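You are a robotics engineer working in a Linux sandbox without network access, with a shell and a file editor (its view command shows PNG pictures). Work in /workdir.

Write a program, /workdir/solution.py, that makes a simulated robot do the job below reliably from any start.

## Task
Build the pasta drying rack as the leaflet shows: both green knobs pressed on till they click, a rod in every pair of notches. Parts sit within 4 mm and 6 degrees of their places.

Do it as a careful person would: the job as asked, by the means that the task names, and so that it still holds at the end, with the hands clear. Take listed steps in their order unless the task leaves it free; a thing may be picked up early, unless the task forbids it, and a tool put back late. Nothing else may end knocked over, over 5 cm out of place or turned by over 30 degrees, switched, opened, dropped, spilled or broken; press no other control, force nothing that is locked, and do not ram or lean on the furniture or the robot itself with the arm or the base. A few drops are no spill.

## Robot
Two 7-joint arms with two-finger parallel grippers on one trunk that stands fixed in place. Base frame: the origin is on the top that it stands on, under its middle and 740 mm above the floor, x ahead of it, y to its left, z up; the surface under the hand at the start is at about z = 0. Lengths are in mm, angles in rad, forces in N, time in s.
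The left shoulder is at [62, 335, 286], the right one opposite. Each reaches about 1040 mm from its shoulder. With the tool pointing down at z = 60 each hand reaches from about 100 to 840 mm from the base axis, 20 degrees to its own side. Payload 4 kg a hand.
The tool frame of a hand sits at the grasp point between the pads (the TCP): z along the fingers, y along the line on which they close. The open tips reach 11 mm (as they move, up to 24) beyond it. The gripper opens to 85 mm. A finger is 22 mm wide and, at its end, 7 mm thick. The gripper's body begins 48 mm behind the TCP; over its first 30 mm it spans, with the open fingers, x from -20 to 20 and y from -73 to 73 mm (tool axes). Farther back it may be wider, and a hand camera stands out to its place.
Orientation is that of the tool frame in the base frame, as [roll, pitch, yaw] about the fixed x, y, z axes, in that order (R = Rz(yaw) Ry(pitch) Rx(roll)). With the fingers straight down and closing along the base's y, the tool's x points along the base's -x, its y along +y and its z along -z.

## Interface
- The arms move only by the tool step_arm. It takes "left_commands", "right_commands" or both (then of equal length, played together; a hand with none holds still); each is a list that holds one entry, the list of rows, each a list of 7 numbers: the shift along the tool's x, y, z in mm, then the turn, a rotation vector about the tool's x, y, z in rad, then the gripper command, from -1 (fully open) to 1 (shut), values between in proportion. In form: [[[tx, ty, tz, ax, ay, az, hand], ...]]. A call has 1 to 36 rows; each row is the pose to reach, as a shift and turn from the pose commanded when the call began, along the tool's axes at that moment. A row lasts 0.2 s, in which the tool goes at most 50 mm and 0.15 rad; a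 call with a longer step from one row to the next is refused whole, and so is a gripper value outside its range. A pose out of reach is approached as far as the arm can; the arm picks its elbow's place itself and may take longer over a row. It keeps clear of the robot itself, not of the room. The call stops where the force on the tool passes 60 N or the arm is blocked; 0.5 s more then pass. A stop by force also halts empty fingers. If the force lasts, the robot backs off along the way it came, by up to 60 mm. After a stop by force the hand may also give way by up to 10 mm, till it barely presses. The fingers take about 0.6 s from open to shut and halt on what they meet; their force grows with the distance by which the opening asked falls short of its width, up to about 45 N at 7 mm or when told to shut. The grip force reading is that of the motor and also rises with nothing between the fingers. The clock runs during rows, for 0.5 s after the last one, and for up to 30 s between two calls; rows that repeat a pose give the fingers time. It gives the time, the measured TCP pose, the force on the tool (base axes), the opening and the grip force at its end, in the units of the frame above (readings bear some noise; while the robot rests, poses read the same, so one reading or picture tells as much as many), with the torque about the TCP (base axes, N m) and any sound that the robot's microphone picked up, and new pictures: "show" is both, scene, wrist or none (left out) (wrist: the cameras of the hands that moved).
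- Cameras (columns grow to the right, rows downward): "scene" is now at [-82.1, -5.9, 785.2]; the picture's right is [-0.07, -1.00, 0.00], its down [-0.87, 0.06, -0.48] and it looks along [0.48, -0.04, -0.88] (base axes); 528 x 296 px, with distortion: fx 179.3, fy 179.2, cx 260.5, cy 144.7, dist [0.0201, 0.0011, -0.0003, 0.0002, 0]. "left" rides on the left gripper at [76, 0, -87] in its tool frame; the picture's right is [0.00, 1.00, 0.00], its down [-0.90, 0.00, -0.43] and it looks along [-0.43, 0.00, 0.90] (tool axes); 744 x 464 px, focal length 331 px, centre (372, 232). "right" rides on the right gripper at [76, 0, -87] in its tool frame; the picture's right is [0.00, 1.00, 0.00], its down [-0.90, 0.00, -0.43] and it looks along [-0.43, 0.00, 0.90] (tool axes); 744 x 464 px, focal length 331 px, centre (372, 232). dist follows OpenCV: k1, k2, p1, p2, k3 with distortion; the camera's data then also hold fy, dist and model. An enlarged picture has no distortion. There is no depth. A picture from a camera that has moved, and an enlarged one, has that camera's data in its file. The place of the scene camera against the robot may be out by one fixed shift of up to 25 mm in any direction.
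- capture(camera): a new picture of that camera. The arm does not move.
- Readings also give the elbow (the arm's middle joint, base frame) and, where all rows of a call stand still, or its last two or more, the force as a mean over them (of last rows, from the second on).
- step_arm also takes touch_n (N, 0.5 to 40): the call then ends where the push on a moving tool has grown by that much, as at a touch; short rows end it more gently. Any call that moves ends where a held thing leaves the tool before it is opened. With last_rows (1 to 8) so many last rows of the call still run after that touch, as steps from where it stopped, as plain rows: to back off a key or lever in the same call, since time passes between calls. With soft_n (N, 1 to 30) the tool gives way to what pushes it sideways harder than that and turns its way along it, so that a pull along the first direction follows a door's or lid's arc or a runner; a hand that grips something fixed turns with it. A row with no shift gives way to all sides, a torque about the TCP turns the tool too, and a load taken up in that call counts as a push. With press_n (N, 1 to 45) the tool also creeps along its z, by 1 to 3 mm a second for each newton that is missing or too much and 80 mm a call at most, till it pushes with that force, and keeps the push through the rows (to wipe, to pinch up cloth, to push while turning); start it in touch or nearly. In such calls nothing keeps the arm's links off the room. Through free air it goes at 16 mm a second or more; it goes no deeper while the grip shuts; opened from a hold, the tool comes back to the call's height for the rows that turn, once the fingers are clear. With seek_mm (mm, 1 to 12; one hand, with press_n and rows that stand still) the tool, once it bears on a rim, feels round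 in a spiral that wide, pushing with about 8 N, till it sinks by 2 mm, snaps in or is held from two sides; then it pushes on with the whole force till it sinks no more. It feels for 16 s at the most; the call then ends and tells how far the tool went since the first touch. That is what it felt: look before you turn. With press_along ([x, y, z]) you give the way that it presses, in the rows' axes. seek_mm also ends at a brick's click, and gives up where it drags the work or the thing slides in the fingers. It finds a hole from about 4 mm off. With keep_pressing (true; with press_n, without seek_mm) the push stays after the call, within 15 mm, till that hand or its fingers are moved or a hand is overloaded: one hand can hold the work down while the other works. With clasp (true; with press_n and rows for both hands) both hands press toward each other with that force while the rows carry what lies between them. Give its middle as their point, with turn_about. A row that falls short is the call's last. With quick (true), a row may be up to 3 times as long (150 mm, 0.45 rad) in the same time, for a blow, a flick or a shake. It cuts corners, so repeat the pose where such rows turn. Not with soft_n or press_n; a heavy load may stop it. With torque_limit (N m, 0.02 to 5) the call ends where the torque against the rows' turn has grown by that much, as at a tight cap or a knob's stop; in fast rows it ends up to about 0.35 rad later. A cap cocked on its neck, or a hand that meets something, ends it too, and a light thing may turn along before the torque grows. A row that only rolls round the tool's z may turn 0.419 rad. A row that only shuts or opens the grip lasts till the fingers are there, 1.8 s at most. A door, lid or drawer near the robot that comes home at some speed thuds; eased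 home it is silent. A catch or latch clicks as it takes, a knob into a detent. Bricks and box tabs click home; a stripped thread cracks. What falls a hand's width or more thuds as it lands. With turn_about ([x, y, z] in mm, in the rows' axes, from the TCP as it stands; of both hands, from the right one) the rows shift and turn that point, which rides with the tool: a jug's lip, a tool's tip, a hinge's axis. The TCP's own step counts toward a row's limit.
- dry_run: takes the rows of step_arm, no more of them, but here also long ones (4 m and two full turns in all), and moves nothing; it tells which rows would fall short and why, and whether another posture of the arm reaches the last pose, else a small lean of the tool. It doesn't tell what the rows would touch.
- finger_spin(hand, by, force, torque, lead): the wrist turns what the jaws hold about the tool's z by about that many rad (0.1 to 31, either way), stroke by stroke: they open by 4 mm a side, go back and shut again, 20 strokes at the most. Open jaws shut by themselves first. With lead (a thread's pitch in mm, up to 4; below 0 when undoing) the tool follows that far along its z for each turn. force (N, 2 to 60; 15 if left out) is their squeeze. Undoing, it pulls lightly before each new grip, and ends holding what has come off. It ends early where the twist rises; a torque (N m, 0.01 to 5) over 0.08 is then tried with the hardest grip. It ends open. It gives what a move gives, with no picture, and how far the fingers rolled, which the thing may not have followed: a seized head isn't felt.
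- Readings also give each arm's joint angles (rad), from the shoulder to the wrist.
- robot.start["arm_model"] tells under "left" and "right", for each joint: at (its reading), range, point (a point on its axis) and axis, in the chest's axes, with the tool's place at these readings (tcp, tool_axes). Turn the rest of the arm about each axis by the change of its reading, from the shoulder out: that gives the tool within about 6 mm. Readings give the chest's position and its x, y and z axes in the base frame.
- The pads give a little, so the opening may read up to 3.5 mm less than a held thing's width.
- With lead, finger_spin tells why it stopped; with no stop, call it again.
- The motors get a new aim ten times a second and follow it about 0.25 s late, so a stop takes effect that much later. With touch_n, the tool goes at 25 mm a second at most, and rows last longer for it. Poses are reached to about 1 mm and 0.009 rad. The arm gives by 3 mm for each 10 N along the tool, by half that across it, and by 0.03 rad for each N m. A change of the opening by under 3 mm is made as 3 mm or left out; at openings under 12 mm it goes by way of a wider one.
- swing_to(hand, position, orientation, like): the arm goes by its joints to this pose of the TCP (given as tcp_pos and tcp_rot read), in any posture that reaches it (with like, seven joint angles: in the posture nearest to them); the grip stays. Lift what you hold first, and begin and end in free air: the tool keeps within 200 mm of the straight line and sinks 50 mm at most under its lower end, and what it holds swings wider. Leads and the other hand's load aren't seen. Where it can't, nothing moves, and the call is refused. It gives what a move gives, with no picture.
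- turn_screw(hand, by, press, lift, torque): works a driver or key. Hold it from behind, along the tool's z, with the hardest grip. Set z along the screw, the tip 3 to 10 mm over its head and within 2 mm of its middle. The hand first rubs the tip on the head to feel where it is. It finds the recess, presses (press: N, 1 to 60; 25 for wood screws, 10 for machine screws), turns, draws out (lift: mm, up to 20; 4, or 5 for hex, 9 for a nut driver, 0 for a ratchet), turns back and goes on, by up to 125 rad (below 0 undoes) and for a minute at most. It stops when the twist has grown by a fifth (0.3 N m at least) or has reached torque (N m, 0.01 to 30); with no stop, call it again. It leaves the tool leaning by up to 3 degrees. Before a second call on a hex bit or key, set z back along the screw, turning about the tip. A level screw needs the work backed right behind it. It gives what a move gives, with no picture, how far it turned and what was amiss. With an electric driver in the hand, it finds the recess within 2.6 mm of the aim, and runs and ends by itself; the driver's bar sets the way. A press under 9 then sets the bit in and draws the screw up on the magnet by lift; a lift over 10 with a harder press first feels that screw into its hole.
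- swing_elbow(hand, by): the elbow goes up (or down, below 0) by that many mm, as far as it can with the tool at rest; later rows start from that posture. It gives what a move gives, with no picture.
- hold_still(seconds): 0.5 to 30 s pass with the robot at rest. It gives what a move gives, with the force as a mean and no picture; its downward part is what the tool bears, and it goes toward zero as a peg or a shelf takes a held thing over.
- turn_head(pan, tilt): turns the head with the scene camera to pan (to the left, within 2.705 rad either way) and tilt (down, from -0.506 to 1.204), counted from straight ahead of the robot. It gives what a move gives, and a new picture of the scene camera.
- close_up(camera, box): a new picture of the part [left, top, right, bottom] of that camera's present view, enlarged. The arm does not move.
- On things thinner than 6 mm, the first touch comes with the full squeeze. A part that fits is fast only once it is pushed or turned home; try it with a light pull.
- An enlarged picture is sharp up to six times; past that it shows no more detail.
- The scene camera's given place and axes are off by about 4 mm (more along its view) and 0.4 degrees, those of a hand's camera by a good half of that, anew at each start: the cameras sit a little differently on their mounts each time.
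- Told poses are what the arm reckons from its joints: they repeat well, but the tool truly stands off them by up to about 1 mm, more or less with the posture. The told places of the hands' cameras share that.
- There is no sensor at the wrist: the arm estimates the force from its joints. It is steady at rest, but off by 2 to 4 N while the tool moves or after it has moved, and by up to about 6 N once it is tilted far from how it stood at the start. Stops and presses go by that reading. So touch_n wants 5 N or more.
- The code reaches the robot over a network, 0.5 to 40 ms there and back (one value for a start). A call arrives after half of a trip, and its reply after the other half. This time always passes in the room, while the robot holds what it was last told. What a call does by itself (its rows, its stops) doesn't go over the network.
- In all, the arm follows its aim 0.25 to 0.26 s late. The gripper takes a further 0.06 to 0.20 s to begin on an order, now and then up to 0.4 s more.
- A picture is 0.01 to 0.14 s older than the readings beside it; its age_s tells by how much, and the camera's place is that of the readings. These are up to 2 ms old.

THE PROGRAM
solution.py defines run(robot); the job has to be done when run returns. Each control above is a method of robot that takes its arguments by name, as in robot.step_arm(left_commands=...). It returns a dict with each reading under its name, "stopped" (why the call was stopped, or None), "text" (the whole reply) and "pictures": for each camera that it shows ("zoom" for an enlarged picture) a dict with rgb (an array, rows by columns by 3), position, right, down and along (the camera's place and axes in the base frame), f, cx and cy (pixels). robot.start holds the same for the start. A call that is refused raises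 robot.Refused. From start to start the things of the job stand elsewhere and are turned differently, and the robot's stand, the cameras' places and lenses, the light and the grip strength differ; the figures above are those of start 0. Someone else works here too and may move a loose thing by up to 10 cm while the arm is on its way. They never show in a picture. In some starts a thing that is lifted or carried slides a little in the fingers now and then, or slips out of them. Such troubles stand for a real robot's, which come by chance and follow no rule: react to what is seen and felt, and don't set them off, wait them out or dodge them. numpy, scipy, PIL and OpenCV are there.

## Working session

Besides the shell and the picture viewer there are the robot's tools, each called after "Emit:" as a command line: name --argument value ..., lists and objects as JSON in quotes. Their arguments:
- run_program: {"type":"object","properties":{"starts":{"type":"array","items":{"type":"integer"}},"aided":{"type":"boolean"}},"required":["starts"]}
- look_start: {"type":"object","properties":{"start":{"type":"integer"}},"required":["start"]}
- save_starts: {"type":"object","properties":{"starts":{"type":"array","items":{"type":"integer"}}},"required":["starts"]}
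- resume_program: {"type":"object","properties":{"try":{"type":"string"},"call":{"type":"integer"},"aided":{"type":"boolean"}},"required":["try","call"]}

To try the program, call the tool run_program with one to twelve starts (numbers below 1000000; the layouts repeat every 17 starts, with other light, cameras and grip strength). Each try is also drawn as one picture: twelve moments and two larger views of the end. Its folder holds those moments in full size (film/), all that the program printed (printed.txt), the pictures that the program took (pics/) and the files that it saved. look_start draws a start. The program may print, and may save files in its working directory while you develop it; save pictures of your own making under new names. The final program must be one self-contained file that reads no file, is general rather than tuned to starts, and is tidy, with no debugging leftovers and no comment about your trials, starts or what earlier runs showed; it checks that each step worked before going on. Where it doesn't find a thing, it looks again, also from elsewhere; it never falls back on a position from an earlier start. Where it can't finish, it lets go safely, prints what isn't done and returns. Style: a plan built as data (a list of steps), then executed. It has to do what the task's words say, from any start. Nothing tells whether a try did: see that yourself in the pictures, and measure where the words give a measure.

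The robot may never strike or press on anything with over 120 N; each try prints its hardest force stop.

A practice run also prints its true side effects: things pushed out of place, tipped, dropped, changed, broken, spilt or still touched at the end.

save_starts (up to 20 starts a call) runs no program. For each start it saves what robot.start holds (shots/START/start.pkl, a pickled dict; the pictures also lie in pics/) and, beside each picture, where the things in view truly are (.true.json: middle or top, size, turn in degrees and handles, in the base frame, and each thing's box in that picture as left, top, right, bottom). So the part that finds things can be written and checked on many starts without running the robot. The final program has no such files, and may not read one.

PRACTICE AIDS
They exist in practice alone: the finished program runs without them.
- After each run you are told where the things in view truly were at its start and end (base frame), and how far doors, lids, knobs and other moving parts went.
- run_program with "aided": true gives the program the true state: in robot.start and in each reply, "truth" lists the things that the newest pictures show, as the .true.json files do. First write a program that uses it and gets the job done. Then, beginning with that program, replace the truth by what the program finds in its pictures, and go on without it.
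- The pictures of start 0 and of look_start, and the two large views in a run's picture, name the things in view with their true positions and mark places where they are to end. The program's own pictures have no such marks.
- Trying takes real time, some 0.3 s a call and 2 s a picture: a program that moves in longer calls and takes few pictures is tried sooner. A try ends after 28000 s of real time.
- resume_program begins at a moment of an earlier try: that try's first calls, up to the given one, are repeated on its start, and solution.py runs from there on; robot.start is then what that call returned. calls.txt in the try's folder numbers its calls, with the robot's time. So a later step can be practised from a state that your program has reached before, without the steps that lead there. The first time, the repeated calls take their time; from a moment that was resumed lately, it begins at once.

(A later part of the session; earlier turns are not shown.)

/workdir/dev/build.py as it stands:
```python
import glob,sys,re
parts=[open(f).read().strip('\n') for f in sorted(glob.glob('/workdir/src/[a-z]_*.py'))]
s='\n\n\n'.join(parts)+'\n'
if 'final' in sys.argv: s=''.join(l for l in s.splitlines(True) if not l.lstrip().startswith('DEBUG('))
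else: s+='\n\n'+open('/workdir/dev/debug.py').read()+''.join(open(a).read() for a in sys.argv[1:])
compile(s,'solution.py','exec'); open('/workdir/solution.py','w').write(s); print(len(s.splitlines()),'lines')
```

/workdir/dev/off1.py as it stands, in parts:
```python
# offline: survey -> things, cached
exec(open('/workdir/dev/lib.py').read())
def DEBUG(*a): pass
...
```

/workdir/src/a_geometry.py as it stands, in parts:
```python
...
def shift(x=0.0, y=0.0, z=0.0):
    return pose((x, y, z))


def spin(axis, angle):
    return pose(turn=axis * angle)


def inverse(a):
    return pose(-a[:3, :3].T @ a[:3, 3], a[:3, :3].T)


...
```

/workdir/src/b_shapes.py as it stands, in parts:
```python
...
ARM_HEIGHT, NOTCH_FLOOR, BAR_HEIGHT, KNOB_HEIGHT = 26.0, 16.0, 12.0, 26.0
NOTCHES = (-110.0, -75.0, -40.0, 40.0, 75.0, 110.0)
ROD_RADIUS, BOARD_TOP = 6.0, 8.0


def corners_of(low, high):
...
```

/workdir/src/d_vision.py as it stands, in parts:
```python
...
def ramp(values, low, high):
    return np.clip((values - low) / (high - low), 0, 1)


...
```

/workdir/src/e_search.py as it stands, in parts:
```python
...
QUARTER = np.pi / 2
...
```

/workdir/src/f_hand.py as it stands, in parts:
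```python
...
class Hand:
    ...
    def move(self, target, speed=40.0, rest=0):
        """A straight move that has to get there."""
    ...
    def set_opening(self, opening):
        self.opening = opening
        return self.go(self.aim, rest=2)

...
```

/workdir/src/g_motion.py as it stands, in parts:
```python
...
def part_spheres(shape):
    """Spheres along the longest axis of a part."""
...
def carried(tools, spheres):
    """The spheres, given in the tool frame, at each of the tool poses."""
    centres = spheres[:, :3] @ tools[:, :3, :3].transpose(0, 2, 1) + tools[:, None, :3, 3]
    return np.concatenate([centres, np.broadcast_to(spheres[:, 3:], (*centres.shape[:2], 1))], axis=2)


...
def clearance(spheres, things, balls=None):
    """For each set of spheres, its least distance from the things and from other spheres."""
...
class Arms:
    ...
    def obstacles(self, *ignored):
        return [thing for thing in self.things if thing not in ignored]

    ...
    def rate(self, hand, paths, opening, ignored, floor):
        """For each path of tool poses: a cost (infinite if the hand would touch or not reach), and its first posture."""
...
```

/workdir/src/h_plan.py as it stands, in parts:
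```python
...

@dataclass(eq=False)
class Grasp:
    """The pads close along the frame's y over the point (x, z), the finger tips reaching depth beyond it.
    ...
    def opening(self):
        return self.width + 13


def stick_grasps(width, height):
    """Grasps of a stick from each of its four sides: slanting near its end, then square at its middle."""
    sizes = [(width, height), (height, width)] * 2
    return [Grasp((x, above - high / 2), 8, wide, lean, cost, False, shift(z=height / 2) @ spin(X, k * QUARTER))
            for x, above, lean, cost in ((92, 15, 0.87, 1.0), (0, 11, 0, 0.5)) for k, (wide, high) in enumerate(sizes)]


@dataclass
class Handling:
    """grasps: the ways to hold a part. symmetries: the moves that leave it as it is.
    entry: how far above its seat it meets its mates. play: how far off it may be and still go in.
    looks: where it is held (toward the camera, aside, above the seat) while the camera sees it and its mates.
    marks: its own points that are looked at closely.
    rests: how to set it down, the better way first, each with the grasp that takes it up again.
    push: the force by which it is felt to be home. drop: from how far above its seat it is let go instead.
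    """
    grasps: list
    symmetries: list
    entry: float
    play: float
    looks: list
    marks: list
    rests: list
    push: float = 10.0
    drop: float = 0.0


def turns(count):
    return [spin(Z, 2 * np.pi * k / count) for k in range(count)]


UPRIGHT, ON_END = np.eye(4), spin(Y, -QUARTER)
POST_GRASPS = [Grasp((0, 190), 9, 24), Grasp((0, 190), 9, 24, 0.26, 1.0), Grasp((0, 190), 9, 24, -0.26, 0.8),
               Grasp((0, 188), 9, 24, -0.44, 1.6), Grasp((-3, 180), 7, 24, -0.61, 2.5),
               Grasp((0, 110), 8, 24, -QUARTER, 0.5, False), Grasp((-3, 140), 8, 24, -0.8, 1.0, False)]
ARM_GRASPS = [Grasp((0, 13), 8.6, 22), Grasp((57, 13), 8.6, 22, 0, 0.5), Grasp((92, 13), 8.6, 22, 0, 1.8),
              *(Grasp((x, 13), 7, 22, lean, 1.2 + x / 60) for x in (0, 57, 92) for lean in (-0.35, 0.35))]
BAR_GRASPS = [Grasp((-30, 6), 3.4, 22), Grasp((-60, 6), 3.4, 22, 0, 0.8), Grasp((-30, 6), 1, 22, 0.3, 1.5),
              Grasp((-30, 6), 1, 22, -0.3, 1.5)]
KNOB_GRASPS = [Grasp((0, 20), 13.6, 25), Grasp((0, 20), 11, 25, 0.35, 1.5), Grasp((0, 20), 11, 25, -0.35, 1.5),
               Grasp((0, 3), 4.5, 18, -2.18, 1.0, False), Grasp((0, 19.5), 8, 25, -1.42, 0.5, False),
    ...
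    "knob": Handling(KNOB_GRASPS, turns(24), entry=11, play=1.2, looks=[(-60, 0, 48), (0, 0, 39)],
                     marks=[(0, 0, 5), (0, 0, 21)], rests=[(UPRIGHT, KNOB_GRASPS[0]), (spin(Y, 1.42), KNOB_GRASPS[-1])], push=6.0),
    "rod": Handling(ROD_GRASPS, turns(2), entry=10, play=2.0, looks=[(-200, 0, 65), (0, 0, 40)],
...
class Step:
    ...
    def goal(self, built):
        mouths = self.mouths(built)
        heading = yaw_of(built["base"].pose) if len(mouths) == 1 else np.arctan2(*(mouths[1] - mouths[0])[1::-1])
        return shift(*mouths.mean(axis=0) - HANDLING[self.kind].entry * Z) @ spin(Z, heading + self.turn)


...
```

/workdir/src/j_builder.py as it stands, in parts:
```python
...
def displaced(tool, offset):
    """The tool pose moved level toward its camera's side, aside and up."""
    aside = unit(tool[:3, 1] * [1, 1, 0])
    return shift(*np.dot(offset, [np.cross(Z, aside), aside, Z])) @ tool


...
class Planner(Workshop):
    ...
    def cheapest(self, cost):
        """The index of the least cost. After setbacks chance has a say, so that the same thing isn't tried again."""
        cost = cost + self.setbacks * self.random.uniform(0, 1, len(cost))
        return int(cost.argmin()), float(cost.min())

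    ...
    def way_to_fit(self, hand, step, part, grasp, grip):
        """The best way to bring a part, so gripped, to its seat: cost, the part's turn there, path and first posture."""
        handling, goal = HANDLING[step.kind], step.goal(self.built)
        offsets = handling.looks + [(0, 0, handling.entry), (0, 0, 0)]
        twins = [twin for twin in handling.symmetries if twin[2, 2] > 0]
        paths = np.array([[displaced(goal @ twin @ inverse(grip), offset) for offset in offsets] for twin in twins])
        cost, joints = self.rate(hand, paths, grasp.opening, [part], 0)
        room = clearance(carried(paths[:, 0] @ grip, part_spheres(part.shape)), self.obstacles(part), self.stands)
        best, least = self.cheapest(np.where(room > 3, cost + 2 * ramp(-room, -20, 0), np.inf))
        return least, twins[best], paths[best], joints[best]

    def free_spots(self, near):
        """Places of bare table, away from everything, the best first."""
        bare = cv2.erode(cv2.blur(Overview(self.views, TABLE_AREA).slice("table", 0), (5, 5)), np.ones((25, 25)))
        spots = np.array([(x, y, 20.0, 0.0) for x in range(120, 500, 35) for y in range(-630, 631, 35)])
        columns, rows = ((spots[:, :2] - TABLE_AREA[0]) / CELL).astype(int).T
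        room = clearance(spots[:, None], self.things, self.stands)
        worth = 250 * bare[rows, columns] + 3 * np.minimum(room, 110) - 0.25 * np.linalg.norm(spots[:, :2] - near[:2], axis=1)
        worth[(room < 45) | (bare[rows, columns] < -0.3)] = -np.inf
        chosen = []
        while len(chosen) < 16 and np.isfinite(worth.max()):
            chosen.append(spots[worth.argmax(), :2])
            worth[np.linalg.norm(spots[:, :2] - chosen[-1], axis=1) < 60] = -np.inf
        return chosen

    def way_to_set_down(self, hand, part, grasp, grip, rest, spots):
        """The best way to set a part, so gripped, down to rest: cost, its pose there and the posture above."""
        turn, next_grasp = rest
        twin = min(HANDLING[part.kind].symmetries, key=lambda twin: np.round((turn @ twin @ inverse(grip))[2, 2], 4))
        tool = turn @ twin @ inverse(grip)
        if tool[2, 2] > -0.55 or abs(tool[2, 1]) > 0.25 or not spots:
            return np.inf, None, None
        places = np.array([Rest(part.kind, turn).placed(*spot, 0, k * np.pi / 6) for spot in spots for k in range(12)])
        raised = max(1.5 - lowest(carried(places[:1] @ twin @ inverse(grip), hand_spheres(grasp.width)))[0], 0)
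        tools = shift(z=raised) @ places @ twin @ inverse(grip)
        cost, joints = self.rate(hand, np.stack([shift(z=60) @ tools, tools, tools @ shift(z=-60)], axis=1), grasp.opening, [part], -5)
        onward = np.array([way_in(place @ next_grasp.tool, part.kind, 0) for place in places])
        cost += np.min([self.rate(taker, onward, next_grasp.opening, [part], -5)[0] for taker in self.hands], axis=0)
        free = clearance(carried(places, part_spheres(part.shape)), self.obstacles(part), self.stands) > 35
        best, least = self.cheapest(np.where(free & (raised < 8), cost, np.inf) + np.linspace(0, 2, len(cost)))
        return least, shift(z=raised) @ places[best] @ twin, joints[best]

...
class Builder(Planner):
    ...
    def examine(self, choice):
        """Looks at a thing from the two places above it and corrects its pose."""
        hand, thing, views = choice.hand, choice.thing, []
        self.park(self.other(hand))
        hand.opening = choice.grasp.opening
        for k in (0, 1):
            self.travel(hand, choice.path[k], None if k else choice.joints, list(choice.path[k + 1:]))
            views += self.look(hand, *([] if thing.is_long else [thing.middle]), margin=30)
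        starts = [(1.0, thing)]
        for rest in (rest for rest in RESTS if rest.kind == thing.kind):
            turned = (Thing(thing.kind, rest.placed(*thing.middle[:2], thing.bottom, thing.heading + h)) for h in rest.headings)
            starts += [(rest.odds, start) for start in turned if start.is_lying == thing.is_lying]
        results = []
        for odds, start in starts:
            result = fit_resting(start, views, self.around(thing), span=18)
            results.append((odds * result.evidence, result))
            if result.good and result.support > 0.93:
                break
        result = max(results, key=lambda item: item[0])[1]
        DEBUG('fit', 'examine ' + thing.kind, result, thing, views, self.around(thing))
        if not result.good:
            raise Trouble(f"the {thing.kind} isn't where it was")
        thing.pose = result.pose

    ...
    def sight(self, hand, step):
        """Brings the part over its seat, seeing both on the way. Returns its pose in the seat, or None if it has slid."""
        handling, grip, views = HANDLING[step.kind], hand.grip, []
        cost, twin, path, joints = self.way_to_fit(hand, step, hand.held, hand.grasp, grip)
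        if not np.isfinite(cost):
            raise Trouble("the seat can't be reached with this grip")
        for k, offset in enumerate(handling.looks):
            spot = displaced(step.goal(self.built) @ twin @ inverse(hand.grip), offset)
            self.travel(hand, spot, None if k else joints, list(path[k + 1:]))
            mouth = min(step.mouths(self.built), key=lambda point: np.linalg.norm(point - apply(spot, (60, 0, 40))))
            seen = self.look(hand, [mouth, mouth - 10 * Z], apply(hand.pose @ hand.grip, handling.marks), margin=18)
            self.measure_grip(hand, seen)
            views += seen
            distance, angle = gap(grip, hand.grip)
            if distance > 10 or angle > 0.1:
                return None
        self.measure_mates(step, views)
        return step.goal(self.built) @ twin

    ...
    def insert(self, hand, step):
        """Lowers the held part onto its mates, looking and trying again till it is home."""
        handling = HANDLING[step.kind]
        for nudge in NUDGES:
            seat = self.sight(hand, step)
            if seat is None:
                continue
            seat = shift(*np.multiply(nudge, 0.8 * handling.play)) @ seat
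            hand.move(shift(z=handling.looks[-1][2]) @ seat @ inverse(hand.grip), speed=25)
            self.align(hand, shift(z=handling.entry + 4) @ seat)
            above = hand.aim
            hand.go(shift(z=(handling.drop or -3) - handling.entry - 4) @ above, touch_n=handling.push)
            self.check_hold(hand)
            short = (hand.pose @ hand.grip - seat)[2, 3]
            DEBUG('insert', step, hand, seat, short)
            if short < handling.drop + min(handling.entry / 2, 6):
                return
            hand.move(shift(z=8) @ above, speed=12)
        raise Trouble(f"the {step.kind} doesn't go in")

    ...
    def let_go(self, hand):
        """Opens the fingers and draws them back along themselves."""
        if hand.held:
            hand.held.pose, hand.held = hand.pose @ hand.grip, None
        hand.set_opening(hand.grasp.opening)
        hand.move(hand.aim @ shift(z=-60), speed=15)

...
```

```bash
cd /workdir && cat > dev/sub.py <<'EOF'
def sub(path,old,new):
    path='/workdir/'+path; s=open(path).read(); assert s.count(old)==1,(path,old,s.count(old)); open(path,'w').write(s.replace(old,new))
def between(path,start,end,new):
    path='/workdir/'+path; s=open(path).read(); a=s.index(start); b=s.index(end,a) if end else len(s); open(path,'w').write(s[:a]+new+s[b:])
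EOF
python3 - <<'EOF'
import sys; sys.path.insert(0,'/workdir/dev'); from sub import *
between('src/h_plan.py','def stick_grasps','@dataclass\nclass Step','''def stick_grasps(width, height):
    """Grasps of a stick from each of its four sides: slanting near an end, or from above at several places."""
    ways = [(92, 15, 0.87, 1.0), *((x, 11 + 10 * abs(lean), lean, 0.5 + abs(x) / 90 + 2 * abs(lean))
                                   for x in (0, -80, 80) for lean in (0, -0.4, 0.4))]
    return [Grasp((x, above - high / 2), 8, wide, lean, cost, False, shift(z=height / 2) @ spin(X, k * QUARTER))
            for x, above, lean, cost in ways for k, (wide, high) in enumerate([(width, height), (height, width)] * 2)]


def side_grasps(heights, width, tilt):
    """Grasps from above of a part that ought to stand but lies, tilted by that much."""
    return [Grasp((0, z), 7 - 6 * abs(lean), width, side * (tilt + lean), 0.5 + 2 * abs(lean) + (z != heights[0]), False)
            for z in heights for side in (-1, 1) for lean in (0, -0.3, 0.3)]


@dataclass
class Handling:
    """grasps: the ways to hold a part. symmetries: the moves that leave it as it is.
    entry: how far above its seat it meets its mates. play: how far off it may be and still go in.
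    far_looks (any one), near_look: where it is held (toward the camera, aside, above the seat) for the
    camera to see it and its mates. marks: its own points that are looked at closely.
    rests: how to set it down, the better way first, each with the grasp that takes it up again.
    push: the force by which it is felt to be home. drop: from how far above its seat it is let go instead.
    """
    grasps: list
    symmetries: list
    entry: float
    play: float
    far_looks: list
    near_look: tuple
    marks: list
    rests: list
    push: float = 10.0
    drop: float = 0.0


def turns(count):
    return [spin(Z, 2 * np.pi * k / count) for k in range(count)]


UPRIGHT, ON_END = np.eye(4), spin(Y, -QUARTER)
POST_GRASPS = [Grasp((0, 190), 9, 24), Grasp((0, 190), 9, 24, 0.26, 1.0), Grasp((0, 190), 9, 24, -0.26, 0.8),
               Grasp((0, 188), 9, 24, -0.44, 1.6), Grasp((-3, 180), 7, 24, -0.61, 2.5),
               *side_grasps((110, 40, 175), 24, QUARTER), Grasp((-3, 140), 8, 24, -0.8, 1.0, False)]
ARM_GRASPS = [Grasp((0, 13), 8.6, 22), Grasp((57, 13), 8.6, 22, 0, 0.5), Grasp((92, 13), 8.6, 22, 0, 1.8),
              *(Grasp((x, 13), 7, 22, lean, 1.2 + x / 60) for x in (0, 57, 92) for lean in (-0.35, 0.35))]
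BAR_GRASPS = [Grasp((-30, 6), 3.4, 22), Grasp((-60, 6), 3.4, 22, 0, 0.8), Grasp((-30, 6), 1, 22, 0.3, 2.5),
              Grasp((-30, 6), 1, 22, -0.3, 2.5)]
KNOB_GRASPS = [Grasp((0, 20), 13.6, 25), Grasp((0, 20), 11, 25, 0.35, 1.5), Grasp((0, 20), 11, 25, -0.35, 1.5),
               *side_grasps((19.5,), 25, KNOB_TILT), Grasp((0, 3), 4.5, 18, -2.18, 1.0, False),
               Grasp((-2.6, 18), 7, 25, -0.61, 1.0, False)]
ROD_GRASPS = [Grasp((-50, 0), 12, 12), Grasp((-50, 0), 4.5, 12, 0, 1.5), Grasp((-70, 0), 4.5, 12, 0, 2.0),
              *(Grasp((-50, 0), 1.8, 12, lean, 4.0) for lean in (-0.3, 0.3)),
              *(Grasp((x, 0), 4.5, 12, 0, 0.5 + abs(x) / 90, False) for x in (0, -105, 50, 105))]
HANDLING = {
    "post": Handling(POST_GRASPS, turns(4), entry=30, play=2.0, far_looks=[(-15, 25, 75), (-15, -25, 75)], near_look=(0, 0, 45),
                     marks=[(0, 0, 0), (0, 0, 60)], rests=[(UPRIGHT, POST_GRASPS[0]), (spin(Y, QUARTER), POST_GRASPS[-1])]),
    "arm": Handling(ARM_GRASPS + stick_grasps(22, ARM_HEIGHT), turns(2), entry=49.5, play=2.0,
                    far_looks=[(0, -35, 85)], near_look=(0, 32, 62), marks=[(-30, 0, 26), (0, 0, 26)],
                    rests=[(UPRIGHT, ARM_GRASPS[1]), (ON_END, stick_grasps(22, ARM_HEIGHT)[0])]),
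    "bar": Handling(BAR_GRASPS + stick_grasps(22, BAR_HEIGHT),
                    turns(2) + [turn @ shift(z=BAR_HEIGHT) @ spin(X, np.pi) for turn in turns(2)], entry=23.5, play=1.3,
                    far_looks=[(-190, -28, 55), (-110, -55, 60)], near_look=(0, 28, 36), marks=[(-120, 0, 12), (-95, 0, 12)],
                    rests=[(UPRIGHT, BAR_GRASPS[0]), (ON_END, stick_grasps(22, BAR_HEIGHT)[0])], push=8.0),
    "knob": Handling(KNOB_GRASPS, turns(24), entry=11, play=1.2, far_looks=[(-60, 0, 48)], near_look=(0, 0, 39),
                     marks=[(0, 0, 5), (0, 0, 21)], rests=[(UPRIGHT, KNOB_GRASPS[0]), (spin(Y, KNOB_TILT), KNOB_GRASPS[-1])], push=6.0),
    "rod": Handling(ROD_GRASPS, turns(2), entry=10, play=2.0, far_looks=[(-190, 0, 65), (-90, 0, 90)], near_look=(0, 0, 40),
                    marks=[(-135, 0, 0), (-110, 0, 0)], rests=[(UPRIGHT, ROD_GRASPS[1])], push=6.0, drop=2.5),
}


''')
sub('src/h_plan.py','''        return self.width + 13
''','''        return self.width + 13

    @property
    def release(self):
        return self.width + 9
''')
sub('src/b_shapes.py','ROD_RADIUS, BOARD_TOP = 6.0, 8.0\n','ROD_RADIUS, BOARD_TOP = 6.0, 8.0\nKNOB_TILT = 1.42  # of a knob that lies on its side\n')
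sub('src/e_search.py','spin(Y, 1.42)','spin(Y, KNOB_TILT)')
between('src/j_builder.py','        offsets = handling.looks + [','    def free_spots','''        ways = [(rank, twin, [far, handling.near_look, (0, 0, handling.entry), (0, 0, 0)])
                for rank, far in enumerate(handling.far_looks) for twin in handling.symmetries if twin[2, 2] > 0]
        paths = np.array([[displaced(goal @ twin @ inverse(grip), offset) for offset in offsets] for _, twin, offsets in ways])
        cost, joints = self.rate(hand, paths, grasp.release, [part], 0)
        room = clearance(carried(paths[:, 0] @ grip, part_spheres(part.shape)), self.obstacles(part), self.stands)
        best, least = self.cheapest(np.where(room > 3, cost + 2 * ramp(-room, -20, 0) + [way[0] for way in ways], np.inf))
        return least, ways[best][1], paths[best], joints[best]

''')
sub('src/j_builder.py','''        for k, offset in enumerate(handling.looks):
            spot = displaced(step.goal(self.built) @ twin @ inverse(hand.grip), offset)
''','''        for k in (0, 1):
            spot = path[k] @ grip @ inverse(hand.grip)
''')
sub('src/j_builder.py','handling.looks[-1][2]','handling.near_look[2]')
sub('src/j_builder.py','''        hand.set_opening(hand.grasp.opening)
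        hand.move(hand.aim''','''        hand.set_opening(hand.grasp.release)
        hand.move(hand.aim''')
sub('src/j_builder.py','tools @ shift(z=-60)], axis=1), grasp.opening','tools @ shift(z=-60)], axis=1), grasp.release')
EOF
python3 dev/build.py; OMP_NUM_THREADS=1 python3 dev/off1.py 1 10 15 16
```

```text
2013 lines
layout 1 missing {} base [ 344.85 -185.02   -0.1 ] rpy[ 0.03  0.04 39.31] 0s
   post 1   left  cost  0.3 at [467. 225. 131.] grasp (0, 190) d9 lean 0.0 0.7s 
   post 2   left  cost  0.2 at [467. 149. 131.] grasp (0, 190) d9 lean 0.0 0.4s 
   arm 1    right cost  0.6 at [313. 128.  20.] grasp (57, 13) d8.6 lean 0 1.7s 
   arm 2    right cost  0.9 at [248. 127.  21.] grasp (57, 13) d8.6 lean 0 0.9s 
   tie bar  left  cost  1.5 at [370. 128.  13.] grasp (-30, 6) d3.4 lean 0.0 0.9s 
   knob 1   right cost  2.3 at [122.  36.  12.] grasp (0, 20) d13.6 lean 0.0 1.0s 
   knob 2   left  cost  3.3 at [409.  13.  20.] grasp (0, 20) d11 lean -0.35 0.6s 
   rod 1    right cost  5.2 at [ 374. -554.   28.] grasp (-50, 0) d12 lean 0.0 1.4s 
   rod 6    right cost  3.0 at [ 335. -541.   29.] grasp (-50, 0) d12 lean 0.0 1.1s 
layout 10 missing {} base [268.31 -74.85  -0.05] rpy[-0.03  0.01 -0.98] 0s
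   post 1   left  cost  0.2 at [405. 326. 133.] grasp (0, 190) d9 lean 0.0 0.7s 
   post 2   left  cost  0.2 at [402. 251. 133.] grasp (0, 190) d9 lean 0.0 0.5s 
   arm 1    right cost  1.0 at [246. 236.  20.] grasp (57, 13) d8.6 lean 0 1.3s 
   arm 2    right cost  5.5 at [159. 322.  20.] grasp (92, 13) d7 lean 0.35 0.4s 
   tie bar  right cost  0.3 at [303. 233.  14.] grasp (-30, 6) d3.4 lean 0.0 1.2s 
   knob 1   right cost  3.8 at [330.  35.  12.] grasp (0, 20) d11 lean -0.35 0.6s 
   knob 2 TROUBLE no knob can be taken [array([453.,  91.,  13.])]
   rod 1    right cost  5.0 at [ 374. -394.   25.] grasp (-50, 0) d12 lean 0.0 1.8s 
   rod 6    right cost  3.2 at [ 334. -389.   25.] grasp (-50, 0) d12 lean 0.0 1.5s 
layout 15 missing {} base [321.88   5.55   0.02] rpy[ 0.03 -0.05 31.24] 0s
   post 1   left  cost  0.2 at [443. 424. 133.] grasp (0, 190) d9 lean 0.0 0.6s 
   post 2   left  cost  0.1 at [446. 349. 133.] grasp (0, 190) d9 lean 0.0 0.4s 
   arm 1    right cost  1.6 at [224. 373.  22.] grasp (57, 13) d8.6 lean 0 1.7s 
   arm 2    right cost  2.8 at [311. 374.  21.] grasp (57, 13) d7 lean 0.35 1.0s 
   tie bar  left  cost  0.2 at [383. 312.  13.] grasp (-30, 6) d3.4 lean 0.0 1.0s 
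   knob 1   right cost  3.0 at [319. 214.  21.] grasp (0, 20) d11 lean -0.35 0.8s 
   knob 2   left  cost  3.3 at [516. 502.  14.] grasp (0, 3) d4.5 lean -2.18 0.7s SETDOWN
        -> [330.   537.85  11.89] rpy[  0.    81.36 -90.  ]
   knob 2   right cost  5.1 at [330. 525.  12.] grasp (-2.6, 18) d7 lean -0.61 1.3s SETDOWN
        -> [260. 140.   0.] rpy[0. 0. 0.]
   knob 2   right cost  2.3 at [260. 140.  13.] grasp (0, 20) d13.6 lean 0.0 0.7s 
   rod 1    right cost  5.5 at [ 387. -327.   26.] grasp (-50, 0) d12 lean 0.0 2.0s 
   rod 6    right cost  2.2 at [ 349. -339.   30.] grasp (-50, 0) d12 lean 0.0 1.6s 
layout 16 missing {} base [294.31 245.75   0.09] rpy[-0.    0.05  4.89] 0s
   post 1   left  cost  1.1 at [455. 526. 132.] grasp (0, 190) d9 lean 0.0 0.5s 
   post 2   left  cost  0.1 at [448. 602. 133.] grasp (0, 190) d9 lean 0.0 0.3s 
   arm 1    left  cost  3.6 at [302. 493.  21.] grasp (0, 13) d8.6 lean 0.0 1.3s 
   arm 2    left  cost  3.4 at [195. 504.  21.] grasp (57, 13) d8.6 lean 0 0.6s 
   tie bar  left  cost  1.7 at [359. 499.  14.] grasp (-30, 6) d3.4 lean 0.0 0.8s 
   knob 1   left  cost  2.7 at [474. 302.  12.] grasp (0, 20) d13.6 lean 0.0 0.9s 
   knob 2   left  cost  3.6 at [420. 368.  20.] grasp (0, 20) d11 lean -0.35 0.4s 
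   rod 1    left  cost  5.0 at [314. -45.  21.] grasp (-50, 0) d12 lean 0.0 2.3s 
   rod 6    right cost  3.8 at [395. -48.  28.] grasp (0, 0) d4.5 lean 0 35.4s SETDOWN
        -> [ 470. -280.    6.] rpy[  0.   0. -60.]
   rod 6    left  cost  1.7 at [355. -47.  22.] grasp (-50, 0) d12 lean 0.0 31.3s SETDOWN
        -> [ 260.  -315.    13.5] rpy[   0.    0. -120.]
   rod 6    right cost  3.3 at [ 470. -280.    6.] grasp (0, 0) d4.5 lean 0 28.6s SETDOWN
        -> [ 365. -350.    6.] rpy[   0.    0. -120.]
   rod 6    right cost  3.5 at [ 365. -350.    6.] grasp (0, 0) d4.5 lean 0 27.4s SETDOWN
        -> [ 470. -350.    6.] rpy[  0.   0. -60.]
```

```bash
cd /workdir && ls && wc -l src/*.py dev/*.py && cat src/h_plan.py
```

```text
dev
pics
runs
shots
solution.py
src
start0
    82 src/a_geometry.py
   235 src/b_shapes.py
    88 src/c_kinematics.py
   322 src/d_vision.py
   177 src/e_search.py
   143 src/f_hand.py
   208 src/g_motion.py
   136 src/h_plan.py
   144 src/i_workshop.py
   357 src/j_builder.py
    42 src/z_run.py
    39 dev/base.py
     6 dev/build.py
    34 dev/colours.py
    57 dev/debug.py
    40 dev/exp1.py
    45 dev/exp2.py
    64 dev/exp3.py
    87 dev/exp4.py
    13 dev/exp5.py
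    39 dev/exp6.py
    37 dev/exp7.py
    21 dev/exp8.py
    29 dev/exp_common.py
     7 dev/k1.py
    27 dev/k2.py
    27 dev/k3.py
    36 dev/lib.py
   113 dev/meas.py
    11 dev/mont.py
    34 dev/off1.py
    17 dev/off2.py
     4 dev/sub.py
     9 dev/t1.py
     8 dev/t2.py
    18 dev/t3.py
    23 dev/t4.py
     5 dev/t5.py
    18 dev/t6.py
     8 dev/t7.py
     6 dev/t8.py
    12 dev/t9.py
  2828 total
# ----------------------------------------------------------------------------
# How each kind of part is handled, and the plan
# ----------------------------------------------------------------------------


@dataclass(eq=False)
class Grasp:
    """The pads close along the frame's y over the point (x, z), the finger tips reaching depth beyond it.

    A grasp that is not final serves only to set the part down in a better way.
    """
    point: tuple
    depth: float
    width: float
    lean: float = 0.0
    cost: float = 0.0
    final: bool = True
    frame: np.ndarray = field(default_factory=lambda: np.eye(4))

    @property
    def tool(self):
        """The tool's pose in the part's frame."""
        return (self.frame @ shift(self.point[0], 0, self.point[1]) @ TOOL_DOWN @ spin(Y, self.lean)
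                @ shift(z=self.depth - fingertip(self.width)))

    @property
    def opening(self):
        return self.width + 13

    @property
    def release(self):
        return self.width + 9


def stick_grasps(width, height):
    """Grasps of a stick from each of its four sides: slanting near an end, or from above at several places."""
    ways = [(92, 15, 0.87, 1.0), *((x, 11 + 10 * abs(lean), lean, 0.5 + abs(x) / 90 + 2 * abs(lean))
                                   for x in (0, -80, 80) for lean in (0, -0.4, 0.4))]
    return [Grasp((x, above - high / 2), 8, wide, lean, cost, False, shift(z=height / 2) @ spin(X, k * QUARTER))
            for x, above, lean, cost in ways for k, (wide, high) in enumerate([(width, height), (height, width)] * 2)]


def side_grasps(heights, width, tilt):
    """Grasps from above of a part that ought to stand but lies, tilted by that much."""
    return [Grasp((0, z), 7 - 6 * abs(lean), width, side * (tilt + lean), 0.5 + 2 * abs(lean) + (z != heights[0]), False)
            for z in heights for side in (-1, 1) for lean in (0, -0.3, 0.3)]


@dataclass
class Handling:
    """grasps: the ways to hold a part. symmetries: the moves that leave it as it is.
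    entry: how far above its seat it meets its mates. play: how far off it may be and still go in.
    far_looks (any one), near_look: where it is held (toward the camera, aside, above the seat) for the
    camera to see it and its mates. marks: its own points that are looked at closely.
    rests: how to set it down, the better way first, each with the grasp that takes it up again.
    push: the force by which it is felt to be home. drop: from how far above its seat it is let go instead.
    """
    grasps: list
    symmetries: list
    entry: float
    play: float
    far_looks: list
    near_look: tuple
    marks: list
    rests: list
    push: float = 10.0
    drop: float = 0.0


def turns(count):
    return [spin(Z, 2 * np.pi * k / count) for k in range(count)]


UPRIGHT, ON_END = np.eye(4), spin(Y, -QUARTER)
POST_GRASPS = [Grasp((0, 190), 9, 24), Grasp((0, 190), 9, 24, 0.26, 1.0), Grasp((0, 190), 9, 24, -0.26, 0.8),
               Grasp((0, 188), 9, 24, -0.44, 1.6), Grasp((-3, 180), 7, 24, -0.61, 2.5),
               *side_grasps((110, 40, 175), 24, QUARTER), Grasp((-3, 140), 8, 24, -0.8, 1.0, False)]
ARM_GRASPS = [Grasp((0, 13), 8.6, 22), Grasp((57, 13), 8.6, 22, 0, 0.5), Grasp((92, 13), 8.6, 22, 0, 1.8),
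              *(Grasp((x, 13), 7, 22, lean, 1.2 + x / 60) for x in (0, 57, 92) for lean in (-0.35, 0.35))]
BAR_GRASPS = [Grasp((-30, 6), 3.4, 22), Grasp((-60, 6), 3.4, 22, 0, 0.8), Grasp((-30, 6), 1, 22, 0.3, 2.5),
              Grasp((-30, 6), 1, 22, -0.3, 2.5)]
KNOB_GRASPS = [Grasp((0, 20), 13.6, 25), Grasp((0, 20), 11, 25, 0.35, 1.5), Grasp((0, 20), 11, 25, -0.35, 1.5),
               *side_grasps((19.5,), 25, KNOB_TILT), Grasp((0, 3), 4.5, 18, -2.18, 1.0, False),
               Grasp((-2.6, 18), 7, 25, -0.61, 1.0, False)]
ROD_GRASPS = [Grasp((-50, 0), 12, 12), Grasp((-50, 0), 4.5, 12, 0, 1.5), Grasp((-70, 0), 4.5, 12, 0, 2.0),
              *(Grasp((-50, 0), 1.8, 12, lean, 4.0) for lean in (-0.3, 0.3)),
              *(Grasp((x, 0), 4.5, 12, 0, 0.5 + abs(x) / 90, False) for x in (0, -105, 50, 105))]
HANDLING = {
    "post": Handling(POST_GRASPS, turns(4), entry=30, play=2.0, far_looks=[(-15, 25, 75), (-15, -25, 75)], near_look=(0, 0, 45),
                     marks=[(0, 0, 0), (0, 0, 60)], rests=[(UPRIGHT, POST_GRASPS[0]), (spin(Y, QUARTER), POST_GRASPS[-1])]),
    "arm": Handling(ARM_GRASPS + stick_grasps(22, ARM_HEIGHT), turns(2), entry=49.5, play=2.0,
                    far_looks=[(0, -35, 85)], near_look=(0, 32, 62), marks=[(-30, 0, 26), (0, 0, 26)],
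                    rests=[(UPRIGHT, ARM_GRASPS[1]), (ON_END, stick_grasps(22, ARM_HEIGHT)[0])]),
    "bar": Handling(BAR_GRASPS + stick_grasps(22, BAR_HEIGHT),
                    turns(2) + [turn @ shift(z=BAR_HEIGHT) @ spin(X, np.pi) for turn in turns(2)], entry=23.5, play=1.3,
                    far_looks=[(-190, -28, 55), (-110, -55, 60)], near_look=(0, 28, 36), marks=[(-120, 0, 12), (-95, 0, 12)],
                    rests=[(UPRIGHT, BAR_GRASPS[0]), (ON_END, stick_grasps(22, BAR_HEIGHT)[0])], push=8.0),
    "knob": Handling(KNOB_GRASPS, turns(24), entry=11, play=1.2, far_looks=[(-60, 0, 48)], near_look=(0, 0, 39),
                     marks=[(0, 0, 5), (0, 0, 21)], rests=[(UPRIGHT, KNOB_GRASPS[0]), (spin(Y, KNOB_TILT), KNOB_GRASPS[-1])], push=6.0),
    "rod": Handling(ROD_GRASPS, turns(2), entry=10, play=2.0, far_looks=[(-190, 0, 65), (-90, 0, 90)], near_look=(0, 0, 40),
                    marks=[(-135, 0, 0), (-110, 0, 0)], rests=[(UPRIGHT, ROD_GRASPS[1])], push=6.0, drop=2.5),
}


@dataclass
class Step:
    """A part of this kind goes to this point of its mate, or midway between these points of its two mates."""
    name: str
    kind: str
    mates: tuple
    point: tuple
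    turn: float = 0.0
    clicks: bool = False

    def mouths(self, built):
        """Where the part first meets each mate."""
        return np.array([apply(built[mate].pose, self.point + HANDLING[self.kind].entry * Z) for mate in self.mates])

    def goal(self, built):
        mouths = self.mouths(built)
        heading = yaw_of(built["base"].pose) if len(mouths) == 1 else np.arctan2(*(mouths[1] - mouths[0])[1::-1])
        return shift(*mouths.mean(axis=0) - HANDLING[self.kind].entry * Z) @ spin(Z, heading + self.turn)


# The rods go to the two sides by turns, so that the rack stays balanced.
PLAN = [
    Step("post 1", "post", ("base",), (-POST_SPAN, 0, SLAB_TOP)),
    Step("post 2", "post", ("base",), (POST_SPAN, 0, SLAB_TOP)),
    Step("arm 1", "arm", ("post 1",), (0, 0, SHOULDER), turn=QUARTER),
    Step("arm 2", "arm", ("post 2",), (0, 0, SHOULDER), turn=QUARTER),
    Step("tie bar", "bar", ("post 1", "post 2"), (0, 0, SHOULDER + ARM_HEIGHT)),
    Step("knob 1", "knob", ("post 1",), (0, 0, SHOULDER + ARM_HEIGHT + BAR_HEIGHT + 0.5), clicks=True),
    Step("knob 2", "knob", ("post 2",), (0, 0, SHOULDER + ARM_HEIGHT + BAR_HEIGHT + 0.5), clicks=True),
    *(Step(f"rod {number}", "rod", ("arm 1", "arm 2"), (notch, 0, NOTCH_FLOOR + ROD_RADIUS))
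      for number, notch in enumerate(sorted(NOTCHES, key=abs), 1)),
]
```

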